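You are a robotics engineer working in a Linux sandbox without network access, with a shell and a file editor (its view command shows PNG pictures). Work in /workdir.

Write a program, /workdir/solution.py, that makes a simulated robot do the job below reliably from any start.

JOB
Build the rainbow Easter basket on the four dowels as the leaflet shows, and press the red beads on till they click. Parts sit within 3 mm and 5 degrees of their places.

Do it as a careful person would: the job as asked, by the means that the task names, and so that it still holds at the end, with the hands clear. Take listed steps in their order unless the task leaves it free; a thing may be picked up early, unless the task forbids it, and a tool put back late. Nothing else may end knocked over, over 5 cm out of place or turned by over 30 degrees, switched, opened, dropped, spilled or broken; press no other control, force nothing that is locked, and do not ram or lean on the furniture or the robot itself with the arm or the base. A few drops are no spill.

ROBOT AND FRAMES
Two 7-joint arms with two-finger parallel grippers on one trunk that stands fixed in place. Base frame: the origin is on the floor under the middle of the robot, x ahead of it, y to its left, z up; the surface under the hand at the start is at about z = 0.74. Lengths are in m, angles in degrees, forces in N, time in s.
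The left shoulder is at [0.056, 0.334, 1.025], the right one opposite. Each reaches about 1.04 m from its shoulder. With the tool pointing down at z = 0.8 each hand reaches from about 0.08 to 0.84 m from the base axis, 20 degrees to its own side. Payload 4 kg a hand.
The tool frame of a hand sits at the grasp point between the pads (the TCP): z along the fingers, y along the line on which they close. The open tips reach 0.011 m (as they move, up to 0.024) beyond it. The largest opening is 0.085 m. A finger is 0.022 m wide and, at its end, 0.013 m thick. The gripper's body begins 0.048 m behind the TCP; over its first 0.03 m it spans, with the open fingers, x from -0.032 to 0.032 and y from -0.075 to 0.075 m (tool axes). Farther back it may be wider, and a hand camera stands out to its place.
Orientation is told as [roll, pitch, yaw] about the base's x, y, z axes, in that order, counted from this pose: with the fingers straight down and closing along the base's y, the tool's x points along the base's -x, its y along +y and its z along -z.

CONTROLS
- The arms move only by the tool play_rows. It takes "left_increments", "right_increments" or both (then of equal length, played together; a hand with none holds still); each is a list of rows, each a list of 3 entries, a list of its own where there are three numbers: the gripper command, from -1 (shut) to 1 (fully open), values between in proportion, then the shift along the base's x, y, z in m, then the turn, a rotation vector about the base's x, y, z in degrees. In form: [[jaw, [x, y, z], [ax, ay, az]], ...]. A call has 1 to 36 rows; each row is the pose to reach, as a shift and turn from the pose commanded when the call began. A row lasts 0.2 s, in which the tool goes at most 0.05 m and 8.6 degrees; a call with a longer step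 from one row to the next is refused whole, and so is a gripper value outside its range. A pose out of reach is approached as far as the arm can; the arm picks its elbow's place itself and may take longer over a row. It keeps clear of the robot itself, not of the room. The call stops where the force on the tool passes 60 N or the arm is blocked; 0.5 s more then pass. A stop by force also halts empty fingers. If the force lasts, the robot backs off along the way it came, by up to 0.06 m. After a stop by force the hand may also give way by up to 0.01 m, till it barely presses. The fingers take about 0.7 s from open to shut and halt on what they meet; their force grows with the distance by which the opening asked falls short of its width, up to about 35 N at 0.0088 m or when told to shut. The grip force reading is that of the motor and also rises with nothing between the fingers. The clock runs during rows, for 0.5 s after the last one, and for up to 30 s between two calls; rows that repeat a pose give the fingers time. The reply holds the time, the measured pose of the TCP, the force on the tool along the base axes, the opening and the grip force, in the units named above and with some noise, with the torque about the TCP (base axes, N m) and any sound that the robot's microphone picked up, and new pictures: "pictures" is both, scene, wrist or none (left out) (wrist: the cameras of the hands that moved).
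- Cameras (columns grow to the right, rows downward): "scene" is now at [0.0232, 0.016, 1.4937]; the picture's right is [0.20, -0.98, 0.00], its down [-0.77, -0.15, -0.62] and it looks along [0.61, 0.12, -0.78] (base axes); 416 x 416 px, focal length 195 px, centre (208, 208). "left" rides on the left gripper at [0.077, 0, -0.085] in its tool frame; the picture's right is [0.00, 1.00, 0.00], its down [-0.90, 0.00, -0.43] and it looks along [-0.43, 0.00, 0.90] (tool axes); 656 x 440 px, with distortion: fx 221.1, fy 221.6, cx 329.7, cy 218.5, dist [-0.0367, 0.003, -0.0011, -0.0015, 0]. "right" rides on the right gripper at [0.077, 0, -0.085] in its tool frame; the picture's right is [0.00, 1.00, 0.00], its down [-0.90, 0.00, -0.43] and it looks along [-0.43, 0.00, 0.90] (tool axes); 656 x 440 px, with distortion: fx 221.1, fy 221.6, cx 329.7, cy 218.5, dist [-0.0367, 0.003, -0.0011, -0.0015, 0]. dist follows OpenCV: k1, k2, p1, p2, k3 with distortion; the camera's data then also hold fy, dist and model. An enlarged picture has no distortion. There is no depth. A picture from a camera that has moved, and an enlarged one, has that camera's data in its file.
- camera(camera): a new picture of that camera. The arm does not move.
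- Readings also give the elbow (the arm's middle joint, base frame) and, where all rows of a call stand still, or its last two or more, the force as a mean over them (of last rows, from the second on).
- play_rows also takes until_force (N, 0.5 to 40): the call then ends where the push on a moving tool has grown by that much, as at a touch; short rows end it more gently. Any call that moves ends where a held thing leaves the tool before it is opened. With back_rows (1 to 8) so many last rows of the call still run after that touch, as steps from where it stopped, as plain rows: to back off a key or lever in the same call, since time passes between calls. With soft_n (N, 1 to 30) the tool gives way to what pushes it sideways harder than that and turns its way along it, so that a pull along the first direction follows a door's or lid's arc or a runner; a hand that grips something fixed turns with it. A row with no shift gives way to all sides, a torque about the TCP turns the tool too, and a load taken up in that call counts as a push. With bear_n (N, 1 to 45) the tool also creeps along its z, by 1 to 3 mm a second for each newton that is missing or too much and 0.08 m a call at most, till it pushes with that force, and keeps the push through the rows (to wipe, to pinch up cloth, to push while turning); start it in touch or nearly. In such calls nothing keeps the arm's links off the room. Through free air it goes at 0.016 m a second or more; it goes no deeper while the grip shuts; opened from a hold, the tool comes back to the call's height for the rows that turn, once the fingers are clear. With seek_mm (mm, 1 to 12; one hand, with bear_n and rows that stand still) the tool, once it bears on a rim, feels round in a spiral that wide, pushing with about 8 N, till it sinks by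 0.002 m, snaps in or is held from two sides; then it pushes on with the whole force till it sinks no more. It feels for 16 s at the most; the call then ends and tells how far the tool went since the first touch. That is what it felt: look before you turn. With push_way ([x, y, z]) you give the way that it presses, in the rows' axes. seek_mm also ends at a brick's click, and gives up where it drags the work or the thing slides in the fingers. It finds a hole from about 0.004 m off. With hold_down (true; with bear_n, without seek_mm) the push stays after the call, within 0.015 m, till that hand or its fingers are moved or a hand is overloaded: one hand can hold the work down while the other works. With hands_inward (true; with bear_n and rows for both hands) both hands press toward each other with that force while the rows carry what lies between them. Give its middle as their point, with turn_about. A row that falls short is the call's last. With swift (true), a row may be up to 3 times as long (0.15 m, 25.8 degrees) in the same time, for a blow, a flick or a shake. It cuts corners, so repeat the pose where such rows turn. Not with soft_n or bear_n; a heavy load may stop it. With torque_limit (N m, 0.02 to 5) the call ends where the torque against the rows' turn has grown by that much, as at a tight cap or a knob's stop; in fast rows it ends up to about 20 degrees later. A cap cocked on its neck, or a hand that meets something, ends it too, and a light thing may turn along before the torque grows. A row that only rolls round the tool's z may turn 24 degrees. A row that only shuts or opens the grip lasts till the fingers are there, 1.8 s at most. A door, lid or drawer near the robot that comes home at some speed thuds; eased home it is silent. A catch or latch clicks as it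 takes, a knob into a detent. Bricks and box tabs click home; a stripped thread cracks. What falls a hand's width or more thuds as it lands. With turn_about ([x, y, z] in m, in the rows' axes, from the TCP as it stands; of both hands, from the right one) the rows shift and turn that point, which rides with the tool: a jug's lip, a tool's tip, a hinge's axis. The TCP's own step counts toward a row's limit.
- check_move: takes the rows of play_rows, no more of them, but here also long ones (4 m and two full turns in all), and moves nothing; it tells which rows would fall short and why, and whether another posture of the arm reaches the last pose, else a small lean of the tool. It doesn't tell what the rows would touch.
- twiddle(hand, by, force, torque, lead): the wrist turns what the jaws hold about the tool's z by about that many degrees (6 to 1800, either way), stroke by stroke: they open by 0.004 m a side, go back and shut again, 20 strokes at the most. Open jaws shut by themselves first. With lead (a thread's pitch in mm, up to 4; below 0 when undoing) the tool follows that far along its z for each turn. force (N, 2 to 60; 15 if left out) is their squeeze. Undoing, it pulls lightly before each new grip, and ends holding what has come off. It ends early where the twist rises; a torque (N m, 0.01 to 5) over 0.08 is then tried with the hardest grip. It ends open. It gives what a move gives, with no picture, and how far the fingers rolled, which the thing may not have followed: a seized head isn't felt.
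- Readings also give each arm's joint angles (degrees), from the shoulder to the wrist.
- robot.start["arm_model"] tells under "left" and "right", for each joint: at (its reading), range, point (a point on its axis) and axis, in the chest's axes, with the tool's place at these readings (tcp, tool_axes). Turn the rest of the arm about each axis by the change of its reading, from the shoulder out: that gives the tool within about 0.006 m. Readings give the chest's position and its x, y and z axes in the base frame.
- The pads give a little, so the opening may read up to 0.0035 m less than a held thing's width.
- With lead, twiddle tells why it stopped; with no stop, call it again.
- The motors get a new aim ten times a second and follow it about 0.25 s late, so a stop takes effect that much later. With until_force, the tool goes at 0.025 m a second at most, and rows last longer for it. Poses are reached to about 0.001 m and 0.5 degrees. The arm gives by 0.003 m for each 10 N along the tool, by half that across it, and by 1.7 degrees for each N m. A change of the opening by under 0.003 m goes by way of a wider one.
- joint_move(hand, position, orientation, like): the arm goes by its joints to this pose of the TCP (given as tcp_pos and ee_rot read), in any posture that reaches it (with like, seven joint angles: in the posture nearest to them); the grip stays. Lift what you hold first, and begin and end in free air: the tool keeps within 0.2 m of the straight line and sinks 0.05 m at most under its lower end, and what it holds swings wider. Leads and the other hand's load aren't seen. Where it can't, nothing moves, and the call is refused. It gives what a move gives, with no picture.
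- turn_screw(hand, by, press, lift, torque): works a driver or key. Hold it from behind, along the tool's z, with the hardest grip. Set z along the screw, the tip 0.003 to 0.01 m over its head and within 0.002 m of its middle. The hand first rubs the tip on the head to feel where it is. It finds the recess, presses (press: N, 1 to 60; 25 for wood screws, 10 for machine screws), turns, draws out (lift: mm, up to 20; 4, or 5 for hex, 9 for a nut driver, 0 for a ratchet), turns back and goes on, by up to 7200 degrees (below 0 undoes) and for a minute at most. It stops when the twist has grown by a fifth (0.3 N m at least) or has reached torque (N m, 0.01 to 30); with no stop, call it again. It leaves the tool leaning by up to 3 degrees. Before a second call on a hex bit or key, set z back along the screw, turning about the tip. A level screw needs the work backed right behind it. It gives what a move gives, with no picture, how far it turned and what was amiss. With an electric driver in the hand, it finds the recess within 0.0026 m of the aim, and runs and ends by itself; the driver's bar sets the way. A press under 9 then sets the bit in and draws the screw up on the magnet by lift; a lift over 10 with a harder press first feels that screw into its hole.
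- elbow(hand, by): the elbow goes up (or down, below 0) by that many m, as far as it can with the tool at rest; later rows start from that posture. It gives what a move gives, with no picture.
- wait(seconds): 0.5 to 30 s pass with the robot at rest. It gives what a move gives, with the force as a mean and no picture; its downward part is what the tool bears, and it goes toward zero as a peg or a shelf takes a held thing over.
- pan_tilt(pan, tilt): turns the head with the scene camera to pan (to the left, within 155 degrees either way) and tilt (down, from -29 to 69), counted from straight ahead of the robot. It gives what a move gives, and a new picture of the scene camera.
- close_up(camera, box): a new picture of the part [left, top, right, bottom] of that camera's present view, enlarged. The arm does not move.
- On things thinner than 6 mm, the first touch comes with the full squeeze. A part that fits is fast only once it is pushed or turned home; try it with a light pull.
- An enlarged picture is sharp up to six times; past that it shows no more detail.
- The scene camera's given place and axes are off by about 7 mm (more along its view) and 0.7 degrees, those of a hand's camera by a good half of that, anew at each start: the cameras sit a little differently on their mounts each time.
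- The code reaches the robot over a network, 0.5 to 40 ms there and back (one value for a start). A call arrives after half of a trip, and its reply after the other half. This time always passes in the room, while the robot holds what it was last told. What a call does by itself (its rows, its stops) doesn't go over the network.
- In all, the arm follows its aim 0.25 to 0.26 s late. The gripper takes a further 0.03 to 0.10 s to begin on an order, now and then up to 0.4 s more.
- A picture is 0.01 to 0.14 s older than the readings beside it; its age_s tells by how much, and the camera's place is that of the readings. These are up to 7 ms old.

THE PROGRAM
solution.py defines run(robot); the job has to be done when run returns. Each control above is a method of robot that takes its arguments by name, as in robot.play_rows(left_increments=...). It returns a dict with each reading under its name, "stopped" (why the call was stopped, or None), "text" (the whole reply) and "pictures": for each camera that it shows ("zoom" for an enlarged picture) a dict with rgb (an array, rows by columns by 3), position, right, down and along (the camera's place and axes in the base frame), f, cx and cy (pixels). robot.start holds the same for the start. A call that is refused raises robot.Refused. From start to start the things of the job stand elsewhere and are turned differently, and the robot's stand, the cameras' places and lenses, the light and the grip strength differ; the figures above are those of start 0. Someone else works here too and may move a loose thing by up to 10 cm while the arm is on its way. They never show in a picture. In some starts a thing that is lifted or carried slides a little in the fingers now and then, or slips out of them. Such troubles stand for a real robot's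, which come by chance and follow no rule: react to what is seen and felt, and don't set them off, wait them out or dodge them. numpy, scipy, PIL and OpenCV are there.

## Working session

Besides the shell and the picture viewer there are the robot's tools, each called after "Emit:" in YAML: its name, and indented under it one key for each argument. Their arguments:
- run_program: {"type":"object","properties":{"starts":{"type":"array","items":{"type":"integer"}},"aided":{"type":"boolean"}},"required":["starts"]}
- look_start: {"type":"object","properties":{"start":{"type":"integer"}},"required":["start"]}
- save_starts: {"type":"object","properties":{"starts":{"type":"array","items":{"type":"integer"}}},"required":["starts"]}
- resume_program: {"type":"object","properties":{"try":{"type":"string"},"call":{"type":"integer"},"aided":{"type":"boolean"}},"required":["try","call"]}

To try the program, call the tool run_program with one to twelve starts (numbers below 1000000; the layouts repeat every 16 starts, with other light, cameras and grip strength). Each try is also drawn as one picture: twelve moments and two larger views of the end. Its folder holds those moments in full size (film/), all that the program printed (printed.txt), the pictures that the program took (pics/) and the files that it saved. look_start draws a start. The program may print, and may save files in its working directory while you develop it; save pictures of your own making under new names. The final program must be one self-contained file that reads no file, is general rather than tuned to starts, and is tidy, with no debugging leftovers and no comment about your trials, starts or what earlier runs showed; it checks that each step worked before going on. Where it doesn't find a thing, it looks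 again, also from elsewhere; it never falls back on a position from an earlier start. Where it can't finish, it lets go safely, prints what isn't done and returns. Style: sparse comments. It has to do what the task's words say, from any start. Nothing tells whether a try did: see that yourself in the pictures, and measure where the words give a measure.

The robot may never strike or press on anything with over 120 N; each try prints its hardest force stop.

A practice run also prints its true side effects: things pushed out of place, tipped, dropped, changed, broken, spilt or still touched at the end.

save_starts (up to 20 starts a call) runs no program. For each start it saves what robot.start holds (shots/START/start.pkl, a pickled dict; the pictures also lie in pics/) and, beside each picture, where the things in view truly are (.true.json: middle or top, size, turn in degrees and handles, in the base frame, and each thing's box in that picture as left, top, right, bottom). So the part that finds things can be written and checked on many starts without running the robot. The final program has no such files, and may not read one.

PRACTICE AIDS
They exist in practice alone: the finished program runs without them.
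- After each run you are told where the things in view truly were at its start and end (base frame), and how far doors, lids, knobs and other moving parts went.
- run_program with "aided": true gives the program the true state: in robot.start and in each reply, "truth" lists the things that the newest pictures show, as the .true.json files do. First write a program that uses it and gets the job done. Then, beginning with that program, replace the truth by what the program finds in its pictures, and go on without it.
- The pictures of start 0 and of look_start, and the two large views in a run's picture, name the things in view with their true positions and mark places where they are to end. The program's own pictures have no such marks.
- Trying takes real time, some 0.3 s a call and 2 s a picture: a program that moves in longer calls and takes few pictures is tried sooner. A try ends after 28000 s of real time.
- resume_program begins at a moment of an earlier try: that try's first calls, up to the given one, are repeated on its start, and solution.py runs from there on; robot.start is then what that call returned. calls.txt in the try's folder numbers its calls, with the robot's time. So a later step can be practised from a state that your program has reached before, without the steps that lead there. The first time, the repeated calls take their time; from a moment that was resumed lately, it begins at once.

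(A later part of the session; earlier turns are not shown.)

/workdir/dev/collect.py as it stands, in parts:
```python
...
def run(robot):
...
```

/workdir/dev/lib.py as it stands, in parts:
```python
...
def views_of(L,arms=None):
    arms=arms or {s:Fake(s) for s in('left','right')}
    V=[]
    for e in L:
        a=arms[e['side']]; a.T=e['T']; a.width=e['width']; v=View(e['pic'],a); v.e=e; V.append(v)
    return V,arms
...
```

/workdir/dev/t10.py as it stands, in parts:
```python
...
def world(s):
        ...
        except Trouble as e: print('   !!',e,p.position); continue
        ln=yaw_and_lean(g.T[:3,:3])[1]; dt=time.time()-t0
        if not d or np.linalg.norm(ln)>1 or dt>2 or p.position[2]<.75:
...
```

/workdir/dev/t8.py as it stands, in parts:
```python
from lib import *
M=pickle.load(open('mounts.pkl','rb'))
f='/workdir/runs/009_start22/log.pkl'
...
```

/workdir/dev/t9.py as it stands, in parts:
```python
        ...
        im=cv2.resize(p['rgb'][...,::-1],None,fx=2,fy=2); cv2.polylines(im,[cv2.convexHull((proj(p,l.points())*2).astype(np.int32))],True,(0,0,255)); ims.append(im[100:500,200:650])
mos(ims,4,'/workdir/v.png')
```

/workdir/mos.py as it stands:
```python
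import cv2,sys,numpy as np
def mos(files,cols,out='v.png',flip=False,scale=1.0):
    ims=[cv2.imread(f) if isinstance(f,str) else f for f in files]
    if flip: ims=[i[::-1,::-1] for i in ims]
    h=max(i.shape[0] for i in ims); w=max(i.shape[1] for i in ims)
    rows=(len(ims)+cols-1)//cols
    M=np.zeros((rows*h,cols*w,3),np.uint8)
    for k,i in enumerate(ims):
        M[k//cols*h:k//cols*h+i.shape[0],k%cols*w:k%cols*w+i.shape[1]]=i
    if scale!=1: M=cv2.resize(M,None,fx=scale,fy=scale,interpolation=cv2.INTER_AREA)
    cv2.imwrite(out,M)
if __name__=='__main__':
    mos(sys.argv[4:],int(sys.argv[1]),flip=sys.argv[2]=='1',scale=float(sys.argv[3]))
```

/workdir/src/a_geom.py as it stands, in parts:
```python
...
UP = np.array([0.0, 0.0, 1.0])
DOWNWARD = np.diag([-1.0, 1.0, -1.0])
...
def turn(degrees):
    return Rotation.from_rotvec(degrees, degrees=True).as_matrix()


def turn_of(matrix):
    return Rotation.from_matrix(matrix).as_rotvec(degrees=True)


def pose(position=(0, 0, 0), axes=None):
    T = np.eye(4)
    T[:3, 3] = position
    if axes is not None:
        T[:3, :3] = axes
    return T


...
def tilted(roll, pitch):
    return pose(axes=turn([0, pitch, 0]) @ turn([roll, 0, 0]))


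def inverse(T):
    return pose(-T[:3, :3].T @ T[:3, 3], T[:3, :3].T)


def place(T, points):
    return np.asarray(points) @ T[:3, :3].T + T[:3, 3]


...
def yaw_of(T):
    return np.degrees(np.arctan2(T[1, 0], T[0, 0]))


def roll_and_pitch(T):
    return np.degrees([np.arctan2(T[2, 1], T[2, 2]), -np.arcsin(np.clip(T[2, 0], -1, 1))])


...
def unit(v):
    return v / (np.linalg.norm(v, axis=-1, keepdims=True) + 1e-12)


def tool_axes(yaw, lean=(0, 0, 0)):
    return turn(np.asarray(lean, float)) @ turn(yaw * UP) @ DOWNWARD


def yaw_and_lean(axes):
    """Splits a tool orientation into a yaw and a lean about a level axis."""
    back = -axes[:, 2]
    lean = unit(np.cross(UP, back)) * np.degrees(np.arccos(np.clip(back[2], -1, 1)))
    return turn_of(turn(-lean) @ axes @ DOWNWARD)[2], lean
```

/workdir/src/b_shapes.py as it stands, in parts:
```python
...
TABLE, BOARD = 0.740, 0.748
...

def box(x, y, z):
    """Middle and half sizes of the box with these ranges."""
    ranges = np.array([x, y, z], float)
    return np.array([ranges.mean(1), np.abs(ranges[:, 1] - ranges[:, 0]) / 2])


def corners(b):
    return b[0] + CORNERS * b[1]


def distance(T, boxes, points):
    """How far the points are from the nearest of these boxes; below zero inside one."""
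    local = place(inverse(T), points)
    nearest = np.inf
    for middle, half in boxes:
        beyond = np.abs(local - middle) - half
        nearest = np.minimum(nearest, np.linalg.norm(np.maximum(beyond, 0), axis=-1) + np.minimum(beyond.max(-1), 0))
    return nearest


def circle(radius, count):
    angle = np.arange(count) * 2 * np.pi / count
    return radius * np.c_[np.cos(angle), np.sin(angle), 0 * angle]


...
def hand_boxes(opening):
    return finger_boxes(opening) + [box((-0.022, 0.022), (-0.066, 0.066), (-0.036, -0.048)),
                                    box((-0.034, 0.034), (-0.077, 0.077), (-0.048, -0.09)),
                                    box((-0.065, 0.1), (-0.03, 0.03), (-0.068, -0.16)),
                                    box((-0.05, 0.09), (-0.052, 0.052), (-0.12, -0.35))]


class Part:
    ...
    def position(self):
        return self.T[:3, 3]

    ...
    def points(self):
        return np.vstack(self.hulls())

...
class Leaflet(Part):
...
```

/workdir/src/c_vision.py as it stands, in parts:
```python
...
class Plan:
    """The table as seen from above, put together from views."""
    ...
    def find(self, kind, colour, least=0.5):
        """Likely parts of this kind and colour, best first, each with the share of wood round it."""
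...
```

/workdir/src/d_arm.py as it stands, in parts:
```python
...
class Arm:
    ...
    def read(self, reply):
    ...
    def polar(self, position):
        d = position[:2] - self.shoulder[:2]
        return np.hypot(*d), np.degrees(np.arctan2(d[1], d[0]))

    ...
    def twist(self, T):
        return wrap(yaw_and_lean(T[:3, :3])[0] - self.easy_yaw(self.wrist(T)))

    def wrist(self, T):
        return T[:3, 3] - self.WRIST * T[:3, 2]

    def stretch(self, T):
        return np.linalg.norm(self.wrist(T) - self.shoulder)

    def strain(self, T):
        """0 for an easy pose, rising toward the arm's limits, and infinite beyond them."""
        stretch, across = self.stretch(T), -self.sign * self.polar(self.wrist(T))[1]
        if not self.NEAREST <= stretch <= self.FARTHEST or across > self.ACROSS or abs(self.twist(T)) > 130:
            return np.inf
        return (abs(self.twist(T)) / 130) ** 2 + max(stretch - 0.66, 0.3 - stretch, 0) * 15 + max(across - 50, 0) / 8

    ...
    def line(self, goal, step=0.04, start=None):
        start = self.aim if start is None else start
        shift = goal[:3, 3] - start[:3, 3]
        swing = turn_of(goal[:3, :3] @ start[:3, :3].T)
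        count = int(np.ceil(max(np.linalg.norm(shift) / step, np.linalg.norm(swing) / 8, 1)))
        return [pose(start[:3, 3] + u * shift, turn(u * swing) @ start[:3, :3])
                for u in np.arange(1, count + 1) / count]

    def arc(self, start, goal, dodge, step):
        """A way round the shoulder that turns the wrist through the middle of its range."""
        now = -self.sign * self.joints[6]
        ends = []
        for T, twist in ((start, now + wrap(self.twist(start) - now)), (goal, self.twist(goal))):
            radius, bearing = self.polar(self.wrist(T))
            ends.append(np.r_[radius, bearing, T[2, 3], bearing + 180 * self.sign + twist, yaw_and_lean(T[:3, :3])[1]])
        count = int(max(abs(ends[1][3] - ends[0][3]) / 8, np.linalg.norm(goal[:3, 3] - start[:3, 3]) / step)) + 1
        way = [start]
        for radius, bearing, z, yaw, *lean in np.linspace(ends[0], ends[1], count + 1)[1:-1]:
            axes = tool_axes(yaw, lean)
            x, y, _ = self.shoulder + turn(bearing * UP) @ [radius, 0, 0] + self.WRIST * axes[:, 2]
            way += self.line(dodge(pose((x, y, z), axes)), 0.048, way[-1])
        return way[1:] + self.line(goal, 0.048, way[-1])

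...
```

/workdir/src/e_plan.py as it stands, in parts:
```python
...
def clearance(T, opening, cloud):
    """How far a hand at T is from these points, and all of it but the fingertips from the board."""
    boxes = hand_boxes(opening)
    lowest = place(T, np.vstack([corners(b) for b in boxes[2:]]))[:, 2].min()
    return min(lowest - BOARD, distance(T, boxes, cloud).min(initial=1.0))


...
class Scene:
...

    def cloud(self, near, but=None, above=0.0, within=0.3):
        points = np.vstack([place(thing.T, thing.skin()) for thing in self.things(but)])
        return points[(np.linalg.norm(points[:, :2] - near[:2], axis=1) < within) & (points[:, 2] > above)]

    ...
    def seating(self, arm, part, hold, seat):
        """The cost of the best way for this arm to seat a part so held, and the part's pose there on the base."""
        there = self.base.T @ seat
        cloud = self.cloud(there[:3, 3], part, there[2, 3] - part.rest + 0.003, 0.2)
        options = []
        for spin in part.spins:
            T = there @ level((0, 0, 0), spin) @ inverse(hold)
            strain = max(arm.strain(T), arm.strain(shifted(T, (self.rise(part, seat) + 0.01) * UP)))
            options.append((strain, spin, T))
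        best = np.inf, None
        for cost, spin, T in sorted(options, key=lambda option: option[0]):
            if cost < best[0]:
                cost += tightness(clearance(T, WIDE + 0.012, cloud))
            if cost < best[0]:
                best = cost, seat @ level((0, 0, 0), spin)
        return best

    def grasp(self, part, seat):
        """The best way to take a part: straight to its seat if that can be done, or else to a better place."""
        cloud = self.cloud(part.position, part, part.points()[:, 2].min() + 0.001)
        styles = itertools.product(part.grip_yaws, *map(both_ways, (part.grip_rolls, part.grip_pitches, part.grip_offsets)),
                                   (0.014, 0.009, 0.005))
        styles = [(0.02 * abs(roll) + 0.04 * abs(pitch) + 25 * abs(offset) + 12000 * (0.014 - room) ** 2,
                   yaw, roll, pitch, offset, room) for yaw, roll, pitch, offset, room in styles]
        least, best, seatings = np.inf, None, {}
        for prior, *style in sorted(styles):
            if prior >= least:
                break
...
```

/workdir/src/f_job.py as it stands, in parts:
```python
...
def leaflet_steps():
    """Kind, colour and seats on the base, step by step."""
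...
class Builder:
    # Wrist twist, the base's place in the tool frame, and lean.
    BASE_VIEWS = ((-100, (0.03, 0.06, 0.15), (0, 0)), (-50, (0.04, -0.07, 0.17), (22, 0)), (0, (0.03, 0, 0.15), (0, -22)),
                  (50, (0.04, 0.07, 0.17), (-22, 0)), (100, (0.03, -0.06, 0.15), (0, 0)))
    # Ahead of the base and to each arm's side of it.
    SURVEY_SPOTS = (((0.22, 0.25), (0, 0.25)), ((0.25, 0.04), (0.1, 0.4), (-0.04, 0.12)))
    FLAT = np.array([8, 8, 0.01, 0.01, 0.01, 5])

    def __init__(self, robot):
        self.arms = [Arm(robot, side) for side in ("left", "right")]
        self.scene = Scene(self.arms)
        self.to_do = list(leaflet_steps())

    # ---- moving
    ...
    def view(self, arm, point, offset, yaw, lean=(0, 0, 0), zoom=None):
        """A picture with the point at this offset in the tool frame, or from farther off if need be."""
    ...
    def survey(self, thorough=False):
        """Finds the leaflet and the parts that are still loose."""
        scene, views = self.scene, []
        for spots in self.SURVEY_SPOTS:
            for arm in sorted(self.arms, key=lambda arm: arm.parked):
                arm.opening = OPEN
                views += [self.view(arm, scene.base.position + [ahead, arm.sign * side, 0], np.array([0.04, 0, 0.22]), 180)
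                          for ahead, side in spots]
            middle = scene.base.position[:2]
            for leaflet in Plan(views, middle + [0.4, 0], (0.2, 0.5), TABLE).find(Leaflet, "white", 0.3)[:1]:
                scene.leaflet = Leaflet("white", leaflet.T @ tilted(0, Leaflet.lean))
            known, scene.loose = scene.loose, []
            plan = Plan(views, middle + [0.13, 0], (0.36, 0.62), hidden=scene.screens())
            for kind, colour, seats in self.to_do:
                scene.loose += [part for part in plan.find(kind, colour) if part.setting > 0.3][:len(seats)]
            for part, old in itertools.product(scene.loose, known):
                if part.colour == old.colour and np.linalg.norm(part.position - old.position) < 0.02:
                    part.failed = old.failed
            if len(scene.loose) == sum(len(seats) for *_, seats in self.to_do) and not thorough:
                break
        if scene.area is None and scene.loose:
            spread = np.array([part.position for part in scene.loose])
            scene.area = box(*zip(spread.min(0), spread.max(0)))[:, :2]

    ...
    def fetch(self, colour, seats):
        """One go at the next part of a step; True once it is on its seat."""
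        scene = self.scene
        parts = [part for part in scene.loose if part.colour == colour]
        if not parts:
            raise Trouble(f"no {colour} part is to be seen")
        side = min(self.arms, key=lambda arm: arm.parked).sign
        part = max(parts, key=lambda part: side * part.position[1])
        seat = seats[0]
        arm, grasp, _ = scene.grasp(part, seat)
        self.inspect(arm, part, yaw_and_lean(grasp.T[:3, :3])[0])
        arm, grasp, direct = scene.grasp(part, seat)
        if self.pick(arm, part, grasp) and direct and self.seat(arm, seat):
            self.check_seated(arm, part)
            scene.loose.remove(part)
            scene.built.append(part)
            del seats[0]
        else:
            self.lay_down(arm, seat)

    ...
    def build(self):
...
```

```bash
cd /workdir/dev; kill -- -$(cat /tmp/bash_jobs.1000/ad51eb7d5369/pid); cat a.txt b.txt; cat > t11.py <<'E'
from t10 import *
import cProfile,pstats
sc=world(0); steps=list(leaflet_steps()); p=[p for p in sc.loose if isinstance(p,Slat)][1]
cProfile.run('sc.grasp(p,steps[0][2][0])','prof'); pstats.Stats('prof').sort_stats('cumtime').print_stats(14)
E
timeout 200 python t11.py | tail -25
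```

```text
start 0 [0.505 0.126 0.767] [0.847 0.14  0.74 ] 15
   Slat [ 0.611 -0.074  0.752] 0 right direct lean [ 0. -0.] off -0.006 bite 3.5 room 9 tw 62 clr 4 t 13.8
   Hoop [0.712 0.114 0.751]  left direct lean [-2. -7.] off -0.009 bite 8.0 room 14 tw 40 clr 96 t 0.3
start 1 [0.452 0.075 0.767] [0.786 0.153 0.74 ] 15
   Slat [0.488 0.254 0.752] 0 left direct lean [ 0. -0.] off 0.0 bite 3.5 room 9 tw -81 clr 3 t 16.9
   Slat [0.735 0.069 0.744] 0 left RELAY lean [-12.  -1.] off 0.051 bite 1.2 room 9 tw -74 clr 9 t 31.2
   Slat [0.404 0.251 0.752] 0 left direct lean [ 0. -0.] off 0.006 bite 3.5 room 9 tw -68 clr 9 t 3.0
   Slat [ 0.557 -0.125  0.752] 0 right direct lean [ 0. -0.] off 0.0 bite 3.5 room 14 tw 65 clr 37 t 2.4
   Slat [ 0.692 -0.097  0.752] 0 right direct lean [ 0. -0.] off 0.0 bite 3.5 room 14 tw 57 clr 37 t 2.0
   Slat [0.449 0.275 0.752] 0 left direct lean [ 0. -0.] off 0.0 bite 3.5 room 9 tw -81 clr 3 t 15.5
   Slat [ 0.348 -0.085  0.749] 90 right RELAY lean [ 0. -0.] off 0.0 bite 0.5 room 14 tw 48 clr 13 t 18.0
   Bead [0.716 0.207 0.747]  left direct lean [ 0. -0.] off 0.0 bite 6.5 room 14 tw 11 clr 11 t 1.0
start 2 [0.302 0.075 0.767] [0.624 0.105 0.74 ] 15
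   Slat [0.286 0.395 0.752] 0 left direct lean [-5.  4.] off 0.0 bite 2.4 room 14 tw 33 clr 36 t 3.4
   Slat [ 0.581 -0.005  0.744] 0 left RELAY lean [ 0. -5.] off -0.052 bite -0.4 room 9 tw -50 clr 11 t 104.1
   Slat [0.195 0.306 0.744] 0 right direct lean [ 0. -0.] off 0.0 bite 3.5 room 9 tw 14 clr 25 t 7.5
   Slat [0.564 0.298 0.744] 0 left direct lean [ 0. -0.] off 0.0 bite 3.5 room 9 tw -85 clr 8 t 8.1
   Bead [0.304 0.297 0.755]  left direct lean [2. 6.] off -0.0 bite 5.4 room 14 tw -6 clr 37 t 1.3
start 3 [0.348 0.039 0.767] [0.696 0.143 0.74 ] 15
   Slat [ 0.362 -0.138  0.752] 0 right direct lean [ 0. -0.] off 0.0 bite 3.5 room 14 tw 57 clr 15 t 2.6
   Slat [ 0.596 -0.173  0.752] 0 right direct lean [ 0. -0.] off 0.0 bite 3.5 room 14 tw 89 clr 37 t 3.0
   Slat [ 0.292 -0.232  0.752] 0 right direct lean [ 0. -0.] off 0.0 bite 3.5 room 14 tw 56 clr 35 t 3.2
   Bead [0.243 0.398 0.747]  left direct lean [ 0. 12.] off 0.0 bite 4.3 room 14 tw -14 clr 28 t 0.4
start 4 [0.425 0.062 0.767] [0.805 0.12  0.74 ] 15
   Slat [0.409 0.415 0.752] 0 left direct lean [ 0. -0.] off 0.0 bite 3.5 room 9 tw -21 clr 5 t 3.5
   Slat [ 0.434 -0.351  0.751] 14 right RELAY lean [ 0. -0.] off 0.0 bite 0.7 room 14 tw -13 clr 37 t 10.5
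start 5 [0.402 0.125 0.767] [0.748 0.177 0.74 ] 15
   Slat [ 0.561 -0.075  0.752] 0 right direct lean [ 0. -0.] off 0.0 bite 3.5 room 14 tw 63 clr 29 t 2.2
   Slat [0.691 0.246 0.744] 0 left direct lean [ 0. -0.] off 0.006 bite 3.5 room 9 tw -66 clr 4 t 14.4
   Slat [ 0.335 -0.276  0.752] 0 right direct lean [ 0. -0.] off 0.0 bite 3.5 room 14 tw -84 clr 37 t 3.2
   Bead [0.294 0.384 0.747]  left direct lean [0. 6.] off 0.0 bite 5.4 room 14 tw -10 clr 29 t 0.7
start 6 [0.417 0.206 0.767] [0.809 0.12  0.74 ] 15
   Slat [0.744 0.086 0.744] 0 left direct lean [-6. -1.] off -0.012 bite 2.4 room 9 tw -60 clr 18 t 5.1
   Slat [ 0.662 -0.048  0.752] 0 left direct lean [ 0. -0.] off 0.0 bite 3.5 room 14 tw -60 clr 12 t 2.6
   Slat [ 0.353 -0.154  0.75 ] 22 right RELAY lean [ -1. -10.] off 0.0 bite 2.4 room 14 tw 47 clr 25 t 27.5
   Slat [ 0.536 -0.213  0.752] 0 right direct lean [ 0. -0.] off 0.0 bite 3.5 room 14 tw 10 clr 37 t 2.5
start 7 [0.381 0.2   0.767] [0.965 0.48  0.74 ] 15
   Slat [0.686 0.264 0.744] 0 left direct lean [ 0. -0.] off 0.0 bite 3.5 room 9 tw -89 clr 22 t 6.0
   Slat [ 0.507 -0.025  0.752] 0 left RELAY lean [ 0. -0.] off -0.052 bite 3.5 room 14 tw -50 clr 14 t 97.2
   Slat [0.677 0.431 0.752] 5 left direct lean [ 0. -0.] off 0.006 bite 3.5 room 9 tw -3 clr 7 t 4.0
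   Slat [0.545 0.02  0.752] 0 left direct lean [ 0. -0.] off 0.0 bite 3.5 room 5 tw -61 clr 2 t 48.4
Mon Dec 21 09:54:05 2026    prof

         142563 function calls (142551 primitive calls) in 0.809 seconds

   Ordered by: cumulative time
   List reduced from 167 to 14 due to restriction <14>

   ncalls  tottime  percall  cumtime  percall filename:lineno(function)
        1    0.000    0.000    0.809    0.809 {built-in method builtins.exec}
        1    0.000    0.000    0.809    0.809 <string>:1(<module>)
        1    0.016    0.016    0.808    0.808 <string>:794(grasp)
      372    0.004    0.000    0.263    0.001 <string>:590(strain)
      252    0.038    0.000    0.256    0.001 <string>:724(__init__)
      384    0.003    0.000    0.237    0.001 <string>:581(twist)
  963/951    0.002    0.000    0.235    0.000 {built-in method builtins.min}
       15    0.000    0.000    0.235    0.016 <string>:706(clearance)
       18    0.000    0.000    0.228    0.013 <string>:814(<genexpr>)
       15    0.078    0.005    0.226    0.015 <string>:112(distance)
      384    0.016    0.000    0.220    0.001 <string>:86(yaw_and_lean)
     5864    0.171    0.000    0.171    0.000 {method 'reduce' of 'numpy.ufunc' objects}
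      384    0.030    0.000    0.105    0.000 <string>:25(turn_of)
      897    0.002    0.000    0.094    0.000 {method 'max' of 'numpy.ndarray' objects}
```

```bash
cd /workdir; python - <<'E'
p='src/a_geom.py'; s=open(p).read()
s=s.replace("    return Rotation.from_rotvec(degrees, degrees=True).as_matrix()","    return cv2.Rodrigues(np.radians(np.asarray(degrees, float)))[0]")
s=s.replace('''def yaw_and_lean(axes):
    """Splits a tool orientation into a yaw and a lean about a level axis."""
    back = -axes[:, 2]
    lean = unit(np.cross(UP, back)) * np.degrees(np.arccos(np.clip(back[2], -1, 1)))
    return turn_of(turn(-lean) @ axes @ DOWNWARD)[2], lean
''','''def tool_yaw(T):
    return np.degrees(np.arctan2(-T[1, 0] - T[0, 1], T[1, 1] - T[0, 0]))


def tool_lean(T):
    return unit(np.cross(T[:3, 2], UP)) * np.degrees(np.arccos(np.clip(-T[2, 2], -1, 1)))
''')
s=s.replace("turn(np.asarray(lean, float)) @","turn(lean) @")
open(p,'w').write(s)
p='src/d_arm.py'; s=open(p).read()
s=s.replace("yaw_and_lean(T[:3, :3])[0]","tool_yaw(T)").replace("yaw_and_lean(T[:3, :3])[1]","tool_lean(T)")
s=s.replace('''        stretch, across = self.stretch(T), -self.sign * self.polar(self.wrist(T))[1]
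        if not self.NEAREST <= stretch <= self.FARTHEST or across > self.ACROSS or abs(self.twist(T)) > 130:
            return np.inf
        return (abs(self.twist(T)) / 130) ** 2 +''','''        stretch, across, twist = self.stretch(T), -self.sign * self.polar(self.wrist(T))[1], abs(self.twist(T))
        if not self.NEAREST <= stretch <= self.FARTHEST or across > self.ACROSS or twist > 130:
            return np.inf
        return (twist / 130) ** 2 +''')
open(p,'w').write(s)
p='src/f_job.py'; s=open(p).read()
s=s.replace("yaw_and_lean(grasp.T[:3, :3])[0]","tool_yaw(grasp.T)")
open(p,'w').write(s)
p='src/b_shapes.py'; s=open(p).read()
a=s.index("def box("); b=s.index("def corners(")
s=s[:a]+'''def box(*ranges):
    """Middle and half sizes of the box with these ranges."""
    return np.array([[(a + b) / 2 for a, b in ranges], [abs(a - b) / 2 for a, b in ranges]])


'''+s[b:]
a=s.index("    local = place(inverse(T), points)\n    nearest"); b=s.index("def circle")
s=s[:a]+'''    x, y, z = np.ascontiguousarray(np.moveaxis(place(inverse(T), points), -1, 0))
    return np.min([np.maximum(np.maximum(abs(x - m[0]) - h[0], abs(y - m[1]) - h[1]), abs(z - m[2]) - h[2])
                   for m, h in boxes], axis=0)


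'''+s[b:]
open(p,'w').write(s)
p='src/e_plan.py'; s=open(p).read()
s=s.replace('''    boxes = hand_boxes(opening)
    lowest = place(T, np.vstack([corners(b) for b in boxes[2:]]))[:, 2].min()
''','''    boxes = np.array(hand_boxes(opening))
    lowest = T[2, 3] + (boxes[2:, 0] @ T[2, :3] - boxes[2:, 1] @ np.abs(T[2, :3])).min()
''')
s=s.replace("cloud = self.cloud(part.position, part, part.points()[:, 2].min() + 0.001)","cloud = self.cloud(part.position, part, part.points()[:, 2].min() + 0.001)")
s=s.replace('''        return points[(np.linalg.norm(points[:, :2] - near[:2], axis=1) < within) & (points[:, 2] > above)]''','''        reach = within + 2 * np.maximum(points[:, 2] - BOARD - 0.01, 0)
        return points[(np.linalg.norm(points[:, :2] - near[:2], axis=1) < reach) & (points[:, 2] > above)]''')
s=s.replace("above=0.0, within=0.3):","above=0.0, within=0.14):").replace("part.rest + 0.003, 0.2)","part.rest + 0.003, 0.08)")
open(p,'w').write(s)
p='dev/t10.py'; s=open(p).read()
s=s.replace("yaw_and_lean(g.T[:3,:3])[1]","tool_lean(g.T)")
open(p,'w').write(s)
E
cd dev; export OMP_NUM_THREADS=1 OPENBLAS_NUM_THREADS=1; cat > t11.py <<'E'
from t10 import *
import cProfile,pstats
A=pose((0,0,0),tool_axes(37,(10,-20,0))); print(tool_yaw(A),tool_lean(A))
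sc=world(1); steps=list(leaflet_steps()); p=[p for p in sc.loose if isinstance(p,Slat) and p.position[0]>.73][0]
cProfile.run('sc.grasp(p,steps[0][2][0])','prof'); pstats.Stats('prof').sort_stats('cumtime').print_stats(14)
E
timeout 200 python t11.py | tail -25
```

```text
37.0 [ 10. -20.   0.]
Mon Dec 21 09:54:54 2026    prof

         1113996 function calls (1112264 primitive calls) in 6.274 seconds

   Ordered by: cumulative time
   List reduced from 138 to 14 due to restriction <14>

   ncalls  tottime  percall  cumtime  percall filename:lineno(function)
        1    0.000    0.000    6.274    6.274 {built-in method builtins.exec}
        1    0.000    0.000    6.274    6.274 <string>:1(<module>)
        1    0.110    0.110    6.273    6.273 <string>:792(grasp)
     4158    0.675    0.000    3.740    0.001 <string>:721(__init__)
17048/15316    0.032    0.000    1.987    0.000 {built-in method builtins.min}
     2598    0.008    0.000    1.874    0.001 <string>:812(<genexpr>)
     1732    0.059    0.000    1.808    0.001 <string>:703(clearance)
     1732    0.684    0.000    1.516    0.001 <string>:112(distance)
     4158    0.049    0.000    0.819    0.000 <string>:210(handle)
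    36728    0.196    0.000    0.533    0.000 <string>:29(pose)
    24948    0.099    0.000    0.519    0.000 <string>:21(turn)
     8316    0.094    0.000    0.517    0.000 <string>:41(tilted)
    14223    0.439    0.000    0.444    0.000 <string>:49(place)
     3652    0.034    0.000    0.405    0.000 <string>:587(strain)
```

```bash
cd /workdir/dev; export OMP_NUM_THREADS=1 OPENBLAS_NUM_THREADS=1; (timeout 400 python -u t10.py 0 1 2 3 4 5 6 7 > a.txt 2>&1 &  timeout 400 python -u t10.py 8 9 10 11 12 13 14 15 > b.txt 2>&1; wait); cat a.txt b.txt
```

```text
start 0 [0.505 0.126 0.767] [0.847 0.14  0.74 ] 15
   Slat [ 0.611 -0.074  0.752] 0 right direct lean [ 0. -0.] off -0.006 bite 3.5 room 9 tw 62 clr 4 t 3.0
   Hoop [0.712 0.114 0.751]  left direct lean [-2. -7.] off -0.009 bite 8.0 room 14 tw 40 clr 72 t 0.1
start 1 [0.452 0.075 0.767] [0.786 0.153 0.74 ] 15
   Slat [0.488 0.254 0.752] 0 left direct lean [ 0. -0.] off 0.0 bite 3.5 room 9 tw -81 clr 3 t 3.8
   Slat [0.735 0.069 0.744] 0 left RELAY lean [-6. -0.] off 0.052 bite 2.4 room 9 tw -71 clr 6 t 4.8
   Slat [0.449 0.275 0.752] 0 left direct lean [ 0. -0.] off 0.0 bite 3.5 room 9 tw -81 clr 3 t 3.7
   Slat [ 0.348 -0.085  0.749] 90 right RELAY lean [ 0. -0.] off 0.0 bite 0.5 room 14 tw 48 clr 12 t 4.1
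   Bead [0.716 0.207 0.747]  left direct lean [ 0. -0.] off 0.0 bite 6.5 room 14 tw 11 clr 8 t 0.3
start 2 [0.302 0.075 0.767] [0.624 0.105 0.74 ] 15
   Slat [ 0.299 -0.125  0.752] 0 left direct lean [-6.  0.] off 0.0 bite 2.4 room 14 tw -30 clr 15 t 2.4
   Slat [ 0.422 -0.263  0.752] 0 left direct lean [-6.  0.] off 0.0 bite 2.4 room 14 tw -34 clr 21 t 2.2
   Slat [0.286 0.395 0.752] 0 left direct lean [-5.  4.] off -0.0 bite 2.4 room 14 tw 33 clr 32 t 2.4
   Slat [ 0.581 -0.005  0.744] 0 left RELAY lean [ 0. -5.] off -0.052 bite -0.4 room 9 tw -50 clr 9 t 10.2
   Slat [ 0.564 -0.212  0.752] 6 right direct lean [ 0. -0.] off 0.0 bite 3.5 room 14 tw 20 clr 37 t 2.3
   Slat [ 0.245 -0.125  0.752] 0 right direct lean [ 0. -0.] off 0.0 bite 3.5 room 14 tw 40 clr 15 t 2.6
   Slat [0.195 0.306 0.744] 0 right direct lean [ 0. -0.] off 0.0 bite 3.5 room 9 tw 14 clr 19 t 3.7
   Slat [ 0.366 -0.223  0.752] 0 left direct lean [-6.  2.] off 0.0 bite 2.4 room 14 tw -47 clr 14 t 2.8
   Slat [0.564 0.298 0.744] 0 left direct lean [ 0. -0.] off 0.0 bite 3.5 room 9 tw -85 clr 8 t 3.8
   Bead [0.304 0.297 0.755]  left direct lean [2. 6.] off 0.0 bite 5.4 room 14 tw -6 clr 33 t 0.2
start 3 [0.348 0.039 0.767] [0.696 0.143 0.74 ] 15
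   Bead [0.243 0.398 0.747]  left direct lean [ 0. 12.] off 0.0 bite 4.3 room 14 tw -14 clr 28 t 0.3
start 4 [0.425 0.062 0.767] [0.805 0.12  0.74 ] 15
   Slat [ 0.434 -0.351  0.751] 14 right RELAY lean [ 0. -0.] off 0.0 bite 0.7 room 14 tw -13 clr 37 t 4.4
start 5 [0.402 0.125 0.767] [0.748 0.177 0.74 ] 15
   Slat [0.691 0.246 0.744] 0 left direct lean [ 0. -0.] off 0.006 bite 3.5 room 9 tw -66 clr 4 t 4.5
   Bead [0.294 0.384 0.747]  left direct lean [0. 6.] off 0.0 bite 5.4 room 14 tw -10 clr 29 t 0.3
start 6 [0.417 0.206 0.767] [0.809 0.12  0.74 ] 15
   Slat [0.744 0.086 0.744] 0 left direct lean [-6. -1.] off -0.012 bite 2.4 room 9 tw -60 clr 14 t 3.4
   Slat [ 0.353 -0.154  0.75 ] 22 right RELAY lean [ -1. -10.] off 0.0 bite 2.4 room 14 tw 47 clr 25 t 6.8
start 7 [0.381 0.2   0.767] [0.965 0.48  0.74 ] 15
   Slat [0.686 0.264 0.744] 0 left direct lean [ 0. -0.] off 0.0 bite 3.5 room 9 tw -89 clr 18 t 3.6
   Slat [ 0.507 -0.025  0.752] 0 left RELAY lean [ 0. -0.] off -0.052 bite 3.5 room 14 tw -50 clr 12 t 8.9
   Slat [0.545 0.02  0.752] 0 left direct lean [ 0. -0.] off 0.006 bite 3.5 room 5 tw -62 clr 2 t 6.4
start 8 [ 0.498 -0.03   0.767] [0.836 0.058 0.74 ] 15
   Slat [ 0.64  -0.178  0.752] 0 right direct lean [-6. -0.] off 0.012 bite 2.4 room 14 tw 74 clr 6 t 3.2
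   Slat [0.549 0.275 0.752] 0 left direct lean [ 0. -0.] off 0.0 bite 3.5 room 9 tw -82 clr 6 t 2.2
   Slat [ 0.822 -0.225  0.752] 4 right direct lean [  2. -12.] off -0.012 bite 1.2 room 9 tw 3 clr 10 t 3.3
   Slat [0.51  0.215 0.752] 0 left direct lean [ 0. -0.] off 0.0 bite 3.5 room 9 tw -72 clr 4 t 3.2
   Hoop [0.713 0.048 0.751]  left direct lean [ -1. -12.] off -0.017 bite 8.0 room 14 tw 22 clr 77 t 0.1
   Bead [0.397 0.184 0.747]  left direct lean [ 0. -0.] off 0.0 bite 6.5 room 14 tw 24 clr 29 t 0.3
start 9 [0.35  0.071 0.767] [0.698 0.035 0.74 ] 15
   Bead [0.28  0.296 0.755]  left direct lean [2. 6.] off 0.0 bite 5.4 room 14 tw -5 clr 35 t 0.3
start 10 [0.411 0.105 0.767] [ 0.963 -0.205  0.74 ] 15
   Slat [0.662 0.327 0.751] 20 left RELAY lean [ 0. -0.] off 0.0 bite 1.5 room 14 tw -82 clr 30 t 7.1
   Slat [ 0.655 -0.158  0.749] 36 right RELAY lean [ 0. 10.] off -0.0 bite 3.2 room 14 tw 74 clr 19 t 6.9
start 11 [0.352 0.075 0.767] [0.684 0.071 0.74 ] 15
   Slat [0.248 0.103 0.744] 0 left direct lean [ 0. -0.] off -0.012 bite 3.5 room 5 tw -38 clr 2 t 5.5
   Slat [0.295 0.275 0.752] 0 left direct lean [ 6. -0.] off 0.0 bite 2.4 room 14 tw -70 clr 29 t 1.6
   Bead [0.632 0.333 0.747]  left direct lean [ 0. -0.] off 0.0 bite 6.5 room 9 tw 0 clr 3 t 0.4
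start 12 [0.528 0.06  0.767] [0.856 0.046 0.74 ] 15
   Slat [0.404 0.044 0.749] 36 left RELAY lean [ -0. -10.] off 0.025 bite 3.2 room 14 tw -48 clr 14 t 8.1
   Slat [ 0.661 -0.125  0.752] 0 right direct lean [6. 0.] off -0.012 bite 2.4 room 14 tw 73 clr 7 t 2.4
   Slat [0.495 0.501 0.749] 39 left RELAY lean [-10.   0.] off 0.0 bite 2.8 room 14 tw -27 clr 25 t 4.7
   Slat [0.407 0.256 0.752] 16 left RELAY lean [ 0. -0.] off 0.0 bite 1.9 room 14 tw -61 clr 37 t 7.6
   Hoop [0.719 0.092 0.751]  left direct lean [-10.  -8.] off -0.017 bite 8.0 room 14 tw -52 clr 38 t 0.1
   Bead [0.786 0.267 0.747]  left direct lean [-0. -6.] off -0.0 bite 5.4 room 14 tw 6 clr 19 t 0.4
start 13 [0.367 0.045 0.767] [0.763 0.073 0.74 ] 15
   Slat [ 0.683 -0.126  0.744] 0 right direct lean [ 0. -0.] off -0.006 bite 3.5 room 9 tw 54 clr 20 t 3.5
   Slat [0.483 0.105 0.752] 0 right RELAY lean [ 0. -0.] off -0.052 bite 3.5 room 14 tw 39 clr 12 t 10.3
   Slat [0.345 0.275 0.752] 0 left direct lean [ 0. -0.] off -0.006 bite 3.5 room 9 tw -79 clr 4 t 2.8
   Slat [0.386 0.272 0.752] 0 left direct lean [ 0. -0.] off -0.006 bite 3.5 room 9 tw -73 clr 4 t 2.9
   Hoop [0.618 0.095 0.748]  left direct lean [ 0. -0.] off 0.0 bite 8.0 room 14 tw 16 clr 77 t 0.0
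   Bead [0.67  0.299 0.747]  left direct lean [ 0. -0.] off 0.0 bite 6.5 room 14 tw 3 clr 19 t 0.3
start 14 [0.367 0.018 0.767] [ 0.709 -0.03   0.74 ] 15
   Slat [0.619 0.267 0.752] 11 left RELAY lean [ 0. -0.] off 0.0 bite 1.5 room 14 tw -59 clr 28 t 7.3
   Slat [ 0.254 -0.175  0.744] 0 right direct lean [ 0. -0.] off -0.006 bite 3.5 room 9 tw 50 clr 19 t 3.5
start 15 [0.418 0.174 0.767] [0.988 0.55  0.74 ] 15
   Slat [0.296 0.22  0.744] 0 left RELAY lean [ 0. -0.] off -0.04 bite 3.5 room 14 tw -60 clr 10 t 7.1
   Slat [ 0.701 -0.083  0.752] 4 right direct lean [-1. -6.] off 0.0 bite 2.4 room 14 tw -28 clr 36 t 1.0
   Bead [0.294 0.478 0.747]  left direct lean [ 0. -0.] off 0.0 bite 6.5 room 14 tw -31 clr 29 t 0.3
```

```bash
cd /workdir/dev; export OMP_NUM_THREADS=1 OPENBLAS_NUM_THREADS=1; cat > t12.py <<'E'
from lib import *
M=pickle.load(open('mounts.pkl','rb')); ims=[]
for f in sorted(glob.glob('/workdir/runs/009_*/log.pkl')):
    V,arms=views_of(pickle.load(open(f,'rb')))
    for a in arms.values(): a.mount,B=M[f,a.side]
    B=B if np.ndim(B)==2 else B.T
    S=[v for v in V if v.e['tag']=='survey']
    P=Plan(S,B[:2,3]+[.4,0],(.2,.5),TABLE); L=P.find(Leaflet,'white',.3)
    print(f[-20:],[(l.position[:2],yaw_of(l.T),round(l.setting,2)) for l in L[:3]])
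    im=np.clip(P.rgb,0,255).astype(np.uint8)[...,::-1].copy()
    for l in L[:1]:
        q=(place(l.T,[[0,-.21,0],[0,.21,0]])[:,:2]-P.grid[0,0,:2])/.002; cv2.line(im,*[tuple(x) for x in q.astype(int)],(0,0,255),1)
    ims.append(im)
mos(ims,9,'/workdir/v.png')
E
python t12.py
```

```text
/009_start17/log.pkl [(array([0.786, 0.155]), np.float64(-4.0), np.float32(0.51)), (array([0.794, 0.139]), np.float64(-6.000000000000001), np.float32(0.45)), (array([0.78 , 0.017]), np.float64(0.0), np.float32(0.58))]
/009_start18/log.pkl [(array([0.622, 0.091]), np.float64(4.0), np.float32(0.52)), (array([0.63 , 0.107]), np.float64(0.0), np.float32(0.42)), (array([0.618, 0.211]), np.float64(0.0), np.float32(0.55))]
/009_start20/log.pkl [(array([0.801, 0.068]), np.float64(-2.0), np.float32(0.5)), (array([ 0.797, -0.054]), np.float64(0.0), np.float32(0.5)), (array([0.793, 0.104]), np.float64(2.0), np.float32(0.6))]
/009_start22/log.pkl [(array([0.8  , 0.134]), np.float64(4.0), np.float32(0.47)), (array([0.792, 0.254]), np.float64(4.0), np.float32(0.53)), (array([0.676, 0.04 ]), np.float64(0.0), np.float32(0.67))]
/009_start24/log.pkl [(array([0.83, 0.06]), np.float64(2.0), np.float32(0.51)), (array([0.84 , 0.062]), np.float64(-2.0), np.float32(0.44)), (array([0.826, 0.18 ]), np.float64(0.0), np.float32(0.58))]
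/009_start26/log.pkl [(array([0.745, 0.218]), np.float64(6.000000000000001), np.float32(0.53)), (array([0.753, 0.228]), np.float64(6.000000000000001), np.float32(0.48)), (array([0.769, 0.106]), np.float64(12.0), np.float32(0.42))]
/009_start27/log.pkl [(array([0.674, 0.065]), np.float64(0.0), np.float32(0.51)), (array([0.684, 0.083]), np.float64(-4.0), np.float32(0.42)), (array([0.674, 0.185]), np.float64(-2.0), np.float32(0.57))]
/009_start28/log.pkl [(array([0.849, 0.051]), np.float64(2.0), np.float32(0.51)), (array([0.859, 0.035]), np.float64(-2.0), np.float32(0.42)), (array([0.871, 0.041]), np.float64(-6.000000000000001), np.float32(0.21))]
/009_start29/log.pkl [(array([ 0.646, -0.019]), np.float64(-8.0), np.float32(0.89)), (array([0.664, 0.109]), np.float64(-8.0), np.float32(0.82)), (array([ 0.654, -0.029]), np.float64(-4.0), np.float32(0.89))]
```

View /workdir/v.png

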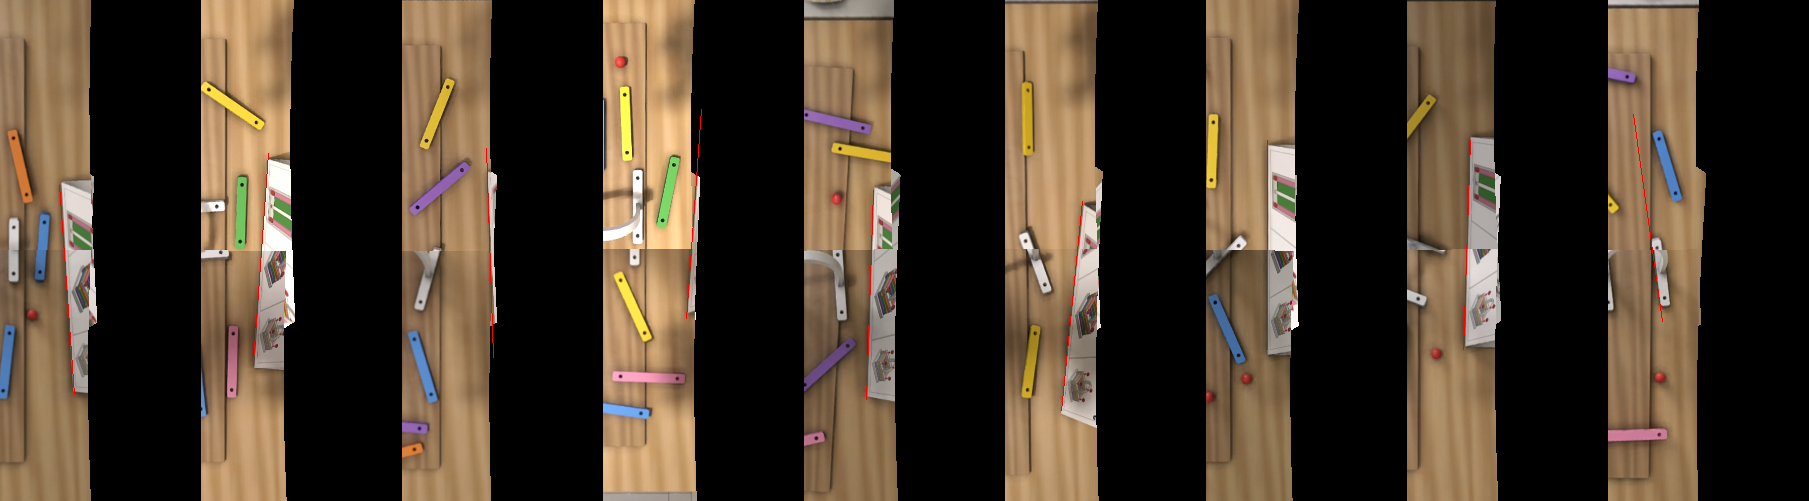

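```bash
cd /workdir; ls runs/009_start17 runs/009_start17/pics | head -40; head -12 runs/009_start17/calls.txt | cut -c1-200; cat runs/009_start17/pics/$(ls runs/009_start17/pics | grep zoom.json | head -1); df -h . | tail -1; du -sh runs
```

```text
runs/009_start17:
calls.txt
film
film.png
log.pkl
pics
printed.txt
solution.py

runs/009_start17/pics:
000_left.json
000_left.png
000_right.json
000_right.png
000_scene.json
000_scene.png
004_left.json
004_left.png
006_left.json
006_left.png
008_left.json
008_left.png
011_left.json
011_left.png
013_left.json
013_left.png
016_left.json
016_left.png
018_left.json
018_left.png
021_zoom.json
021_zoom.png
024_zoom.json
024_zoom.png
028_zoom.json
028_zoom.png
030_zoom.json
030_zoom.png
032_zoom.json
032_zoom.png
1 4.0 s play_rows
2 5.8 s play_rows
3 5.8 s camera
4 7.9 s play_rows
5 7.9 s camera
6 10.3 s play_rows
7 10.3 s camera
8 12.7 s play_rows
9 12.7 s camera
10 15.4 s play_rows
11 15.5 s camera
12 18.4 s play_rows
{"position": [0.7716, 0.0592, 0.9637], "right": [-0.9844, -0.0737, -0.1602], "down": [-0.1267, 0.9274, 0.352], "along": [0.1226, 0.3668, -0.9222], "f": 388.4, "cx": 174.3, "cy": 378.3, "age_s": 0.016}/dev/vda        252G  2.1G   80G   3% /
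455M	runs
```

```bash
cd /workdir; python - <<'E'
p='src/f_job.py'; s=open(p).read()
s=s.replace('''    # Ahead of the base and to each arm's side of it.
    SURVEY_SPOTS = (((0.22, 0.25), (0, 0.25)), ((0.25, 0.04), (0.1, 0.4), (-0.04, 0.12)))''','''    # How far ahead of the base, how far to the arm's side of it, and the forward lean.
    SURVEY_SPOTS = (((0.3, 0.22, 25), (0, 0.25, 0)), ((0.25, 0.04, 15), (0.15, 0.4, 10), (-0.04, 0.12, 0)))''')
s=s.replace('''                views += [self.view(arm, scene.base.position + [ahead, arm.sign * side, 0], np.array([0.04, 0, 0.22]), 180)
                          for ahead, side in spots]''','''                for ahead, side, lean in spots:
                    spot = scene.base.position + [ahead, arm.sign * side, 0]
                    views.append(self.view(arm, spot, np.array([0.04, 0, 0.22]), 180, (0, -lean, 0)))''')
s=s.replace('''                scene.leaflet = Leaflet("white", leaflet.T @ tilted(0, Leaflet.lean))''','''                if leaflet.setting < 0.7:
                    scene.leaflet = Leaflet("white", leaflet.T @ tilted(0, Leaflet.lean))''')
open(p,'w').write(s)
E
cat > dev/log.py <<'E'


# ======== dev logging
import pickle,time,re,traceback,functools
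np.set_printoptions(suppress=True,linewidth=200,precision=4)
NOTES=[]; FITS=[]; STATE=dict(n=0,t=0,truth=None,troubles=0,depth=0)
def note(*a): NOTES.append(f"[{STATE['n']} {STATE['t']:.0f}s] "+' '.join(str(x) for x in a))
def fmt(T): return f"{T[:3,3].round(4)} y{yaw_of(T):.1f} rp{roll_and_pitch(T).round(1)}"
class Proxy:
    def __init__(s,r): s.r=r; s.start=r.start; s.Refused=r.Refused
    def __getattr__(s,name):
        def call(**k):
            out=getattr(s.r,name)(**k); STATE['n']+=1; STATE['t']=out.get('time_s',STATE['t'])
            for p in (out.get('pictures') or {}).values(): p['n']=STATE['n']+1
            if out.get('truth'): STATE['truth']=out['truth']
            extra=[l for l in out['text'].split('\n') if not re.match(r'(time_s|left_|right_|chest|head pan|picture|\s*$)',l)]
            if name=='play_rows' and (extra or out['stopped']): note('   reply:',' | '.join(extra)[:330])
            return out
        return call
_fit=fit
def fit(part,T,views,spread,reach=0.008,hidden=(),arm=None):
    R,q=_fit(part,T,views,spread,reach,hidden,arm); D=inverse(T)@R
    note(f"   fit {part} pics{[v.picture.get('n') for v in views]} q={q:.2f} d={(D[:3,3]*1e3).round(1)} r={turn_of(D[:3,:3]).round(1)}")
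    FITS.append(dict(kind=type(part).__name__,colour=part.colour,T=T,R=R,q=q,spread=spread,reach=reach,hidden=list(hidden),
      views=[dict(pic={k:x for k,x in v.picture.items() if k!='rgb'},side=v.arm.side,tool=v.tool,width=v.width,mount=v.arm.mount) for v in views]))
    return R,q
def traced(cls,name,say):
    f=getattr(cls,name)
    @functools.wraps(f)
    def g(self,*a,**k):
        t0=time.process_time()
        try: r=f(self,*a,**k)
        except Trouble as e:
            if not hasattr(e,'seen'):
                e.seen=1; note('TROUBLE in',name,e); STATE['troubles']+=1
            raise
        m=say(self,r,time.process_time()-t0,*a,**k)
        if m: note(name,m)
        return r
    setattr(cls,name,g)
def st(a): return f"{a.side} at {a.position} F{a.force} w{a.width}"
traced(Scene,'grasp',lambda s,r,t,p,seat:f"{p} {fmt(p.T)} {r[0].side} direct={r[2]} lean{tool_lean(r[1].T)[:2].round()} off{r[1].hold[0,3]:.3f} bite{r[1].bite*1e3:.1f} room{(r[1].opening-r[1].span)*1e3:.0f} span{r[1].span:.4f} tw{r[0].twist(r[1].T):.0f} {t:.1f}s")
traced(Scene,'free_spot',lambda s,r,t,a,seat:f"{r[:3,3]} lean{tool_lean(r)[:2].round()} {t:.1f}s")
traced(Builder,'travel',lambda s,r,t,a,g:None if r else f"SHORT goal {g[:3,3]} lean{tool_lean(g)[:2].round()} tw{a.twist(g):.0f} str{a.stretch(g):.3f} {st(a)} j{a.joints}")
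traced(Builder,'survey',lambda s,r,t,*a,**k:f"{len(s.scene.loose)} parts leaflet {s.scene.leaflet and s.scene.leaflet.position} {t:.1f}s "+' '.join(f"{p.colour[:2]}{p.position[:2].round(3)}" for p in s.scene.loose))
traced(Builder,'calibrate',lambda s,r,t,a:f"{a.side} {fmt(s.scene.base.T)} mount {a.mount[:3,3]} {turn_of(a.mount[:3,:3]).round(2)}")
traced(Builder,'find_base',lambda s,r,t,*a:fmt(s.scene.base.T))
traced(Builder,'pick',lambda s,r,t,a,p,g:f"{r} {st(a)} hold z {a.hold[2,3]:.4f} planned {g.hold[2,3]:.4f}")
traced(Builder,'lay_down',lambda s,r,t,a,seat:st(a))
traced(Builder,'line_up',lambda s,r,t,a,seat:f"{r is not None} {st(a)} base {fmt(s.scene.base.T)}"+('' if r is None else f" err{((a.held.position-(s.scene.base.T@r)[:3,3])*1e3).round(1)} tw{a.twist(a.T):.0f} lean{tool_lean(a.T)[:2].round(1)}"))
traced(Builder,'sink',lambda s,r,t,a,*k:f"left {r*1e3:.1f} {st(a)}")
traced(Builder,'seat',lambda s,r,t,a,seat:f"{r}")
for n in('inspect','check_hold','check_seated','thread','press','reach','recover'): traced(Builder,n,lambda *a,**k:None)
_fetch=Builder.fetch
def fetch(self,*a,**k):
    if STATE['troubles']>=MAXTROUBLE or len(self.scene.built)>=MAXPARTS: raise KeyboardInterrupt
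    note('======',a[0],len(self.scene.built))
    return _fetch(self,*a,**k)
Builder.fetch=fetch
_run=run
def run(robot):
    try: _run(Proxy(robot))
    except KeyboardInterrupt: print('dev stop')
    except Exception: note(traceback.format_exc()); print(traceback.format_exc()[-600:])
    print('time',round(STATE['t']),'calls',STATE['n'],'troubles',STATE['troubles'])
    open('notes.txt','w').write('\n'.join(NOTES)+'\n'); pickle.dump(FITS,open('fits.pkl','wb'))
E
cat > dev/build.sh <<'E'
#!/bin/bash
# build.sh [maxtrouble] [maxparts] [extra.py]
cd /workdir; cat src/*.py > solution.py
if [ -n "$1" ]; then cat dev/log.py >> solution.py; echo "MAXTROUBLE,MAXPARTS=$1,${2:-99}" >> solution.py; [ -n "$3" ] && cat dev/$3 >> solution.py; fi
python -c "import solution"
E
chmod +x dev/build.sh; dev/build.sh 2 3
```

```text
(no output)
```

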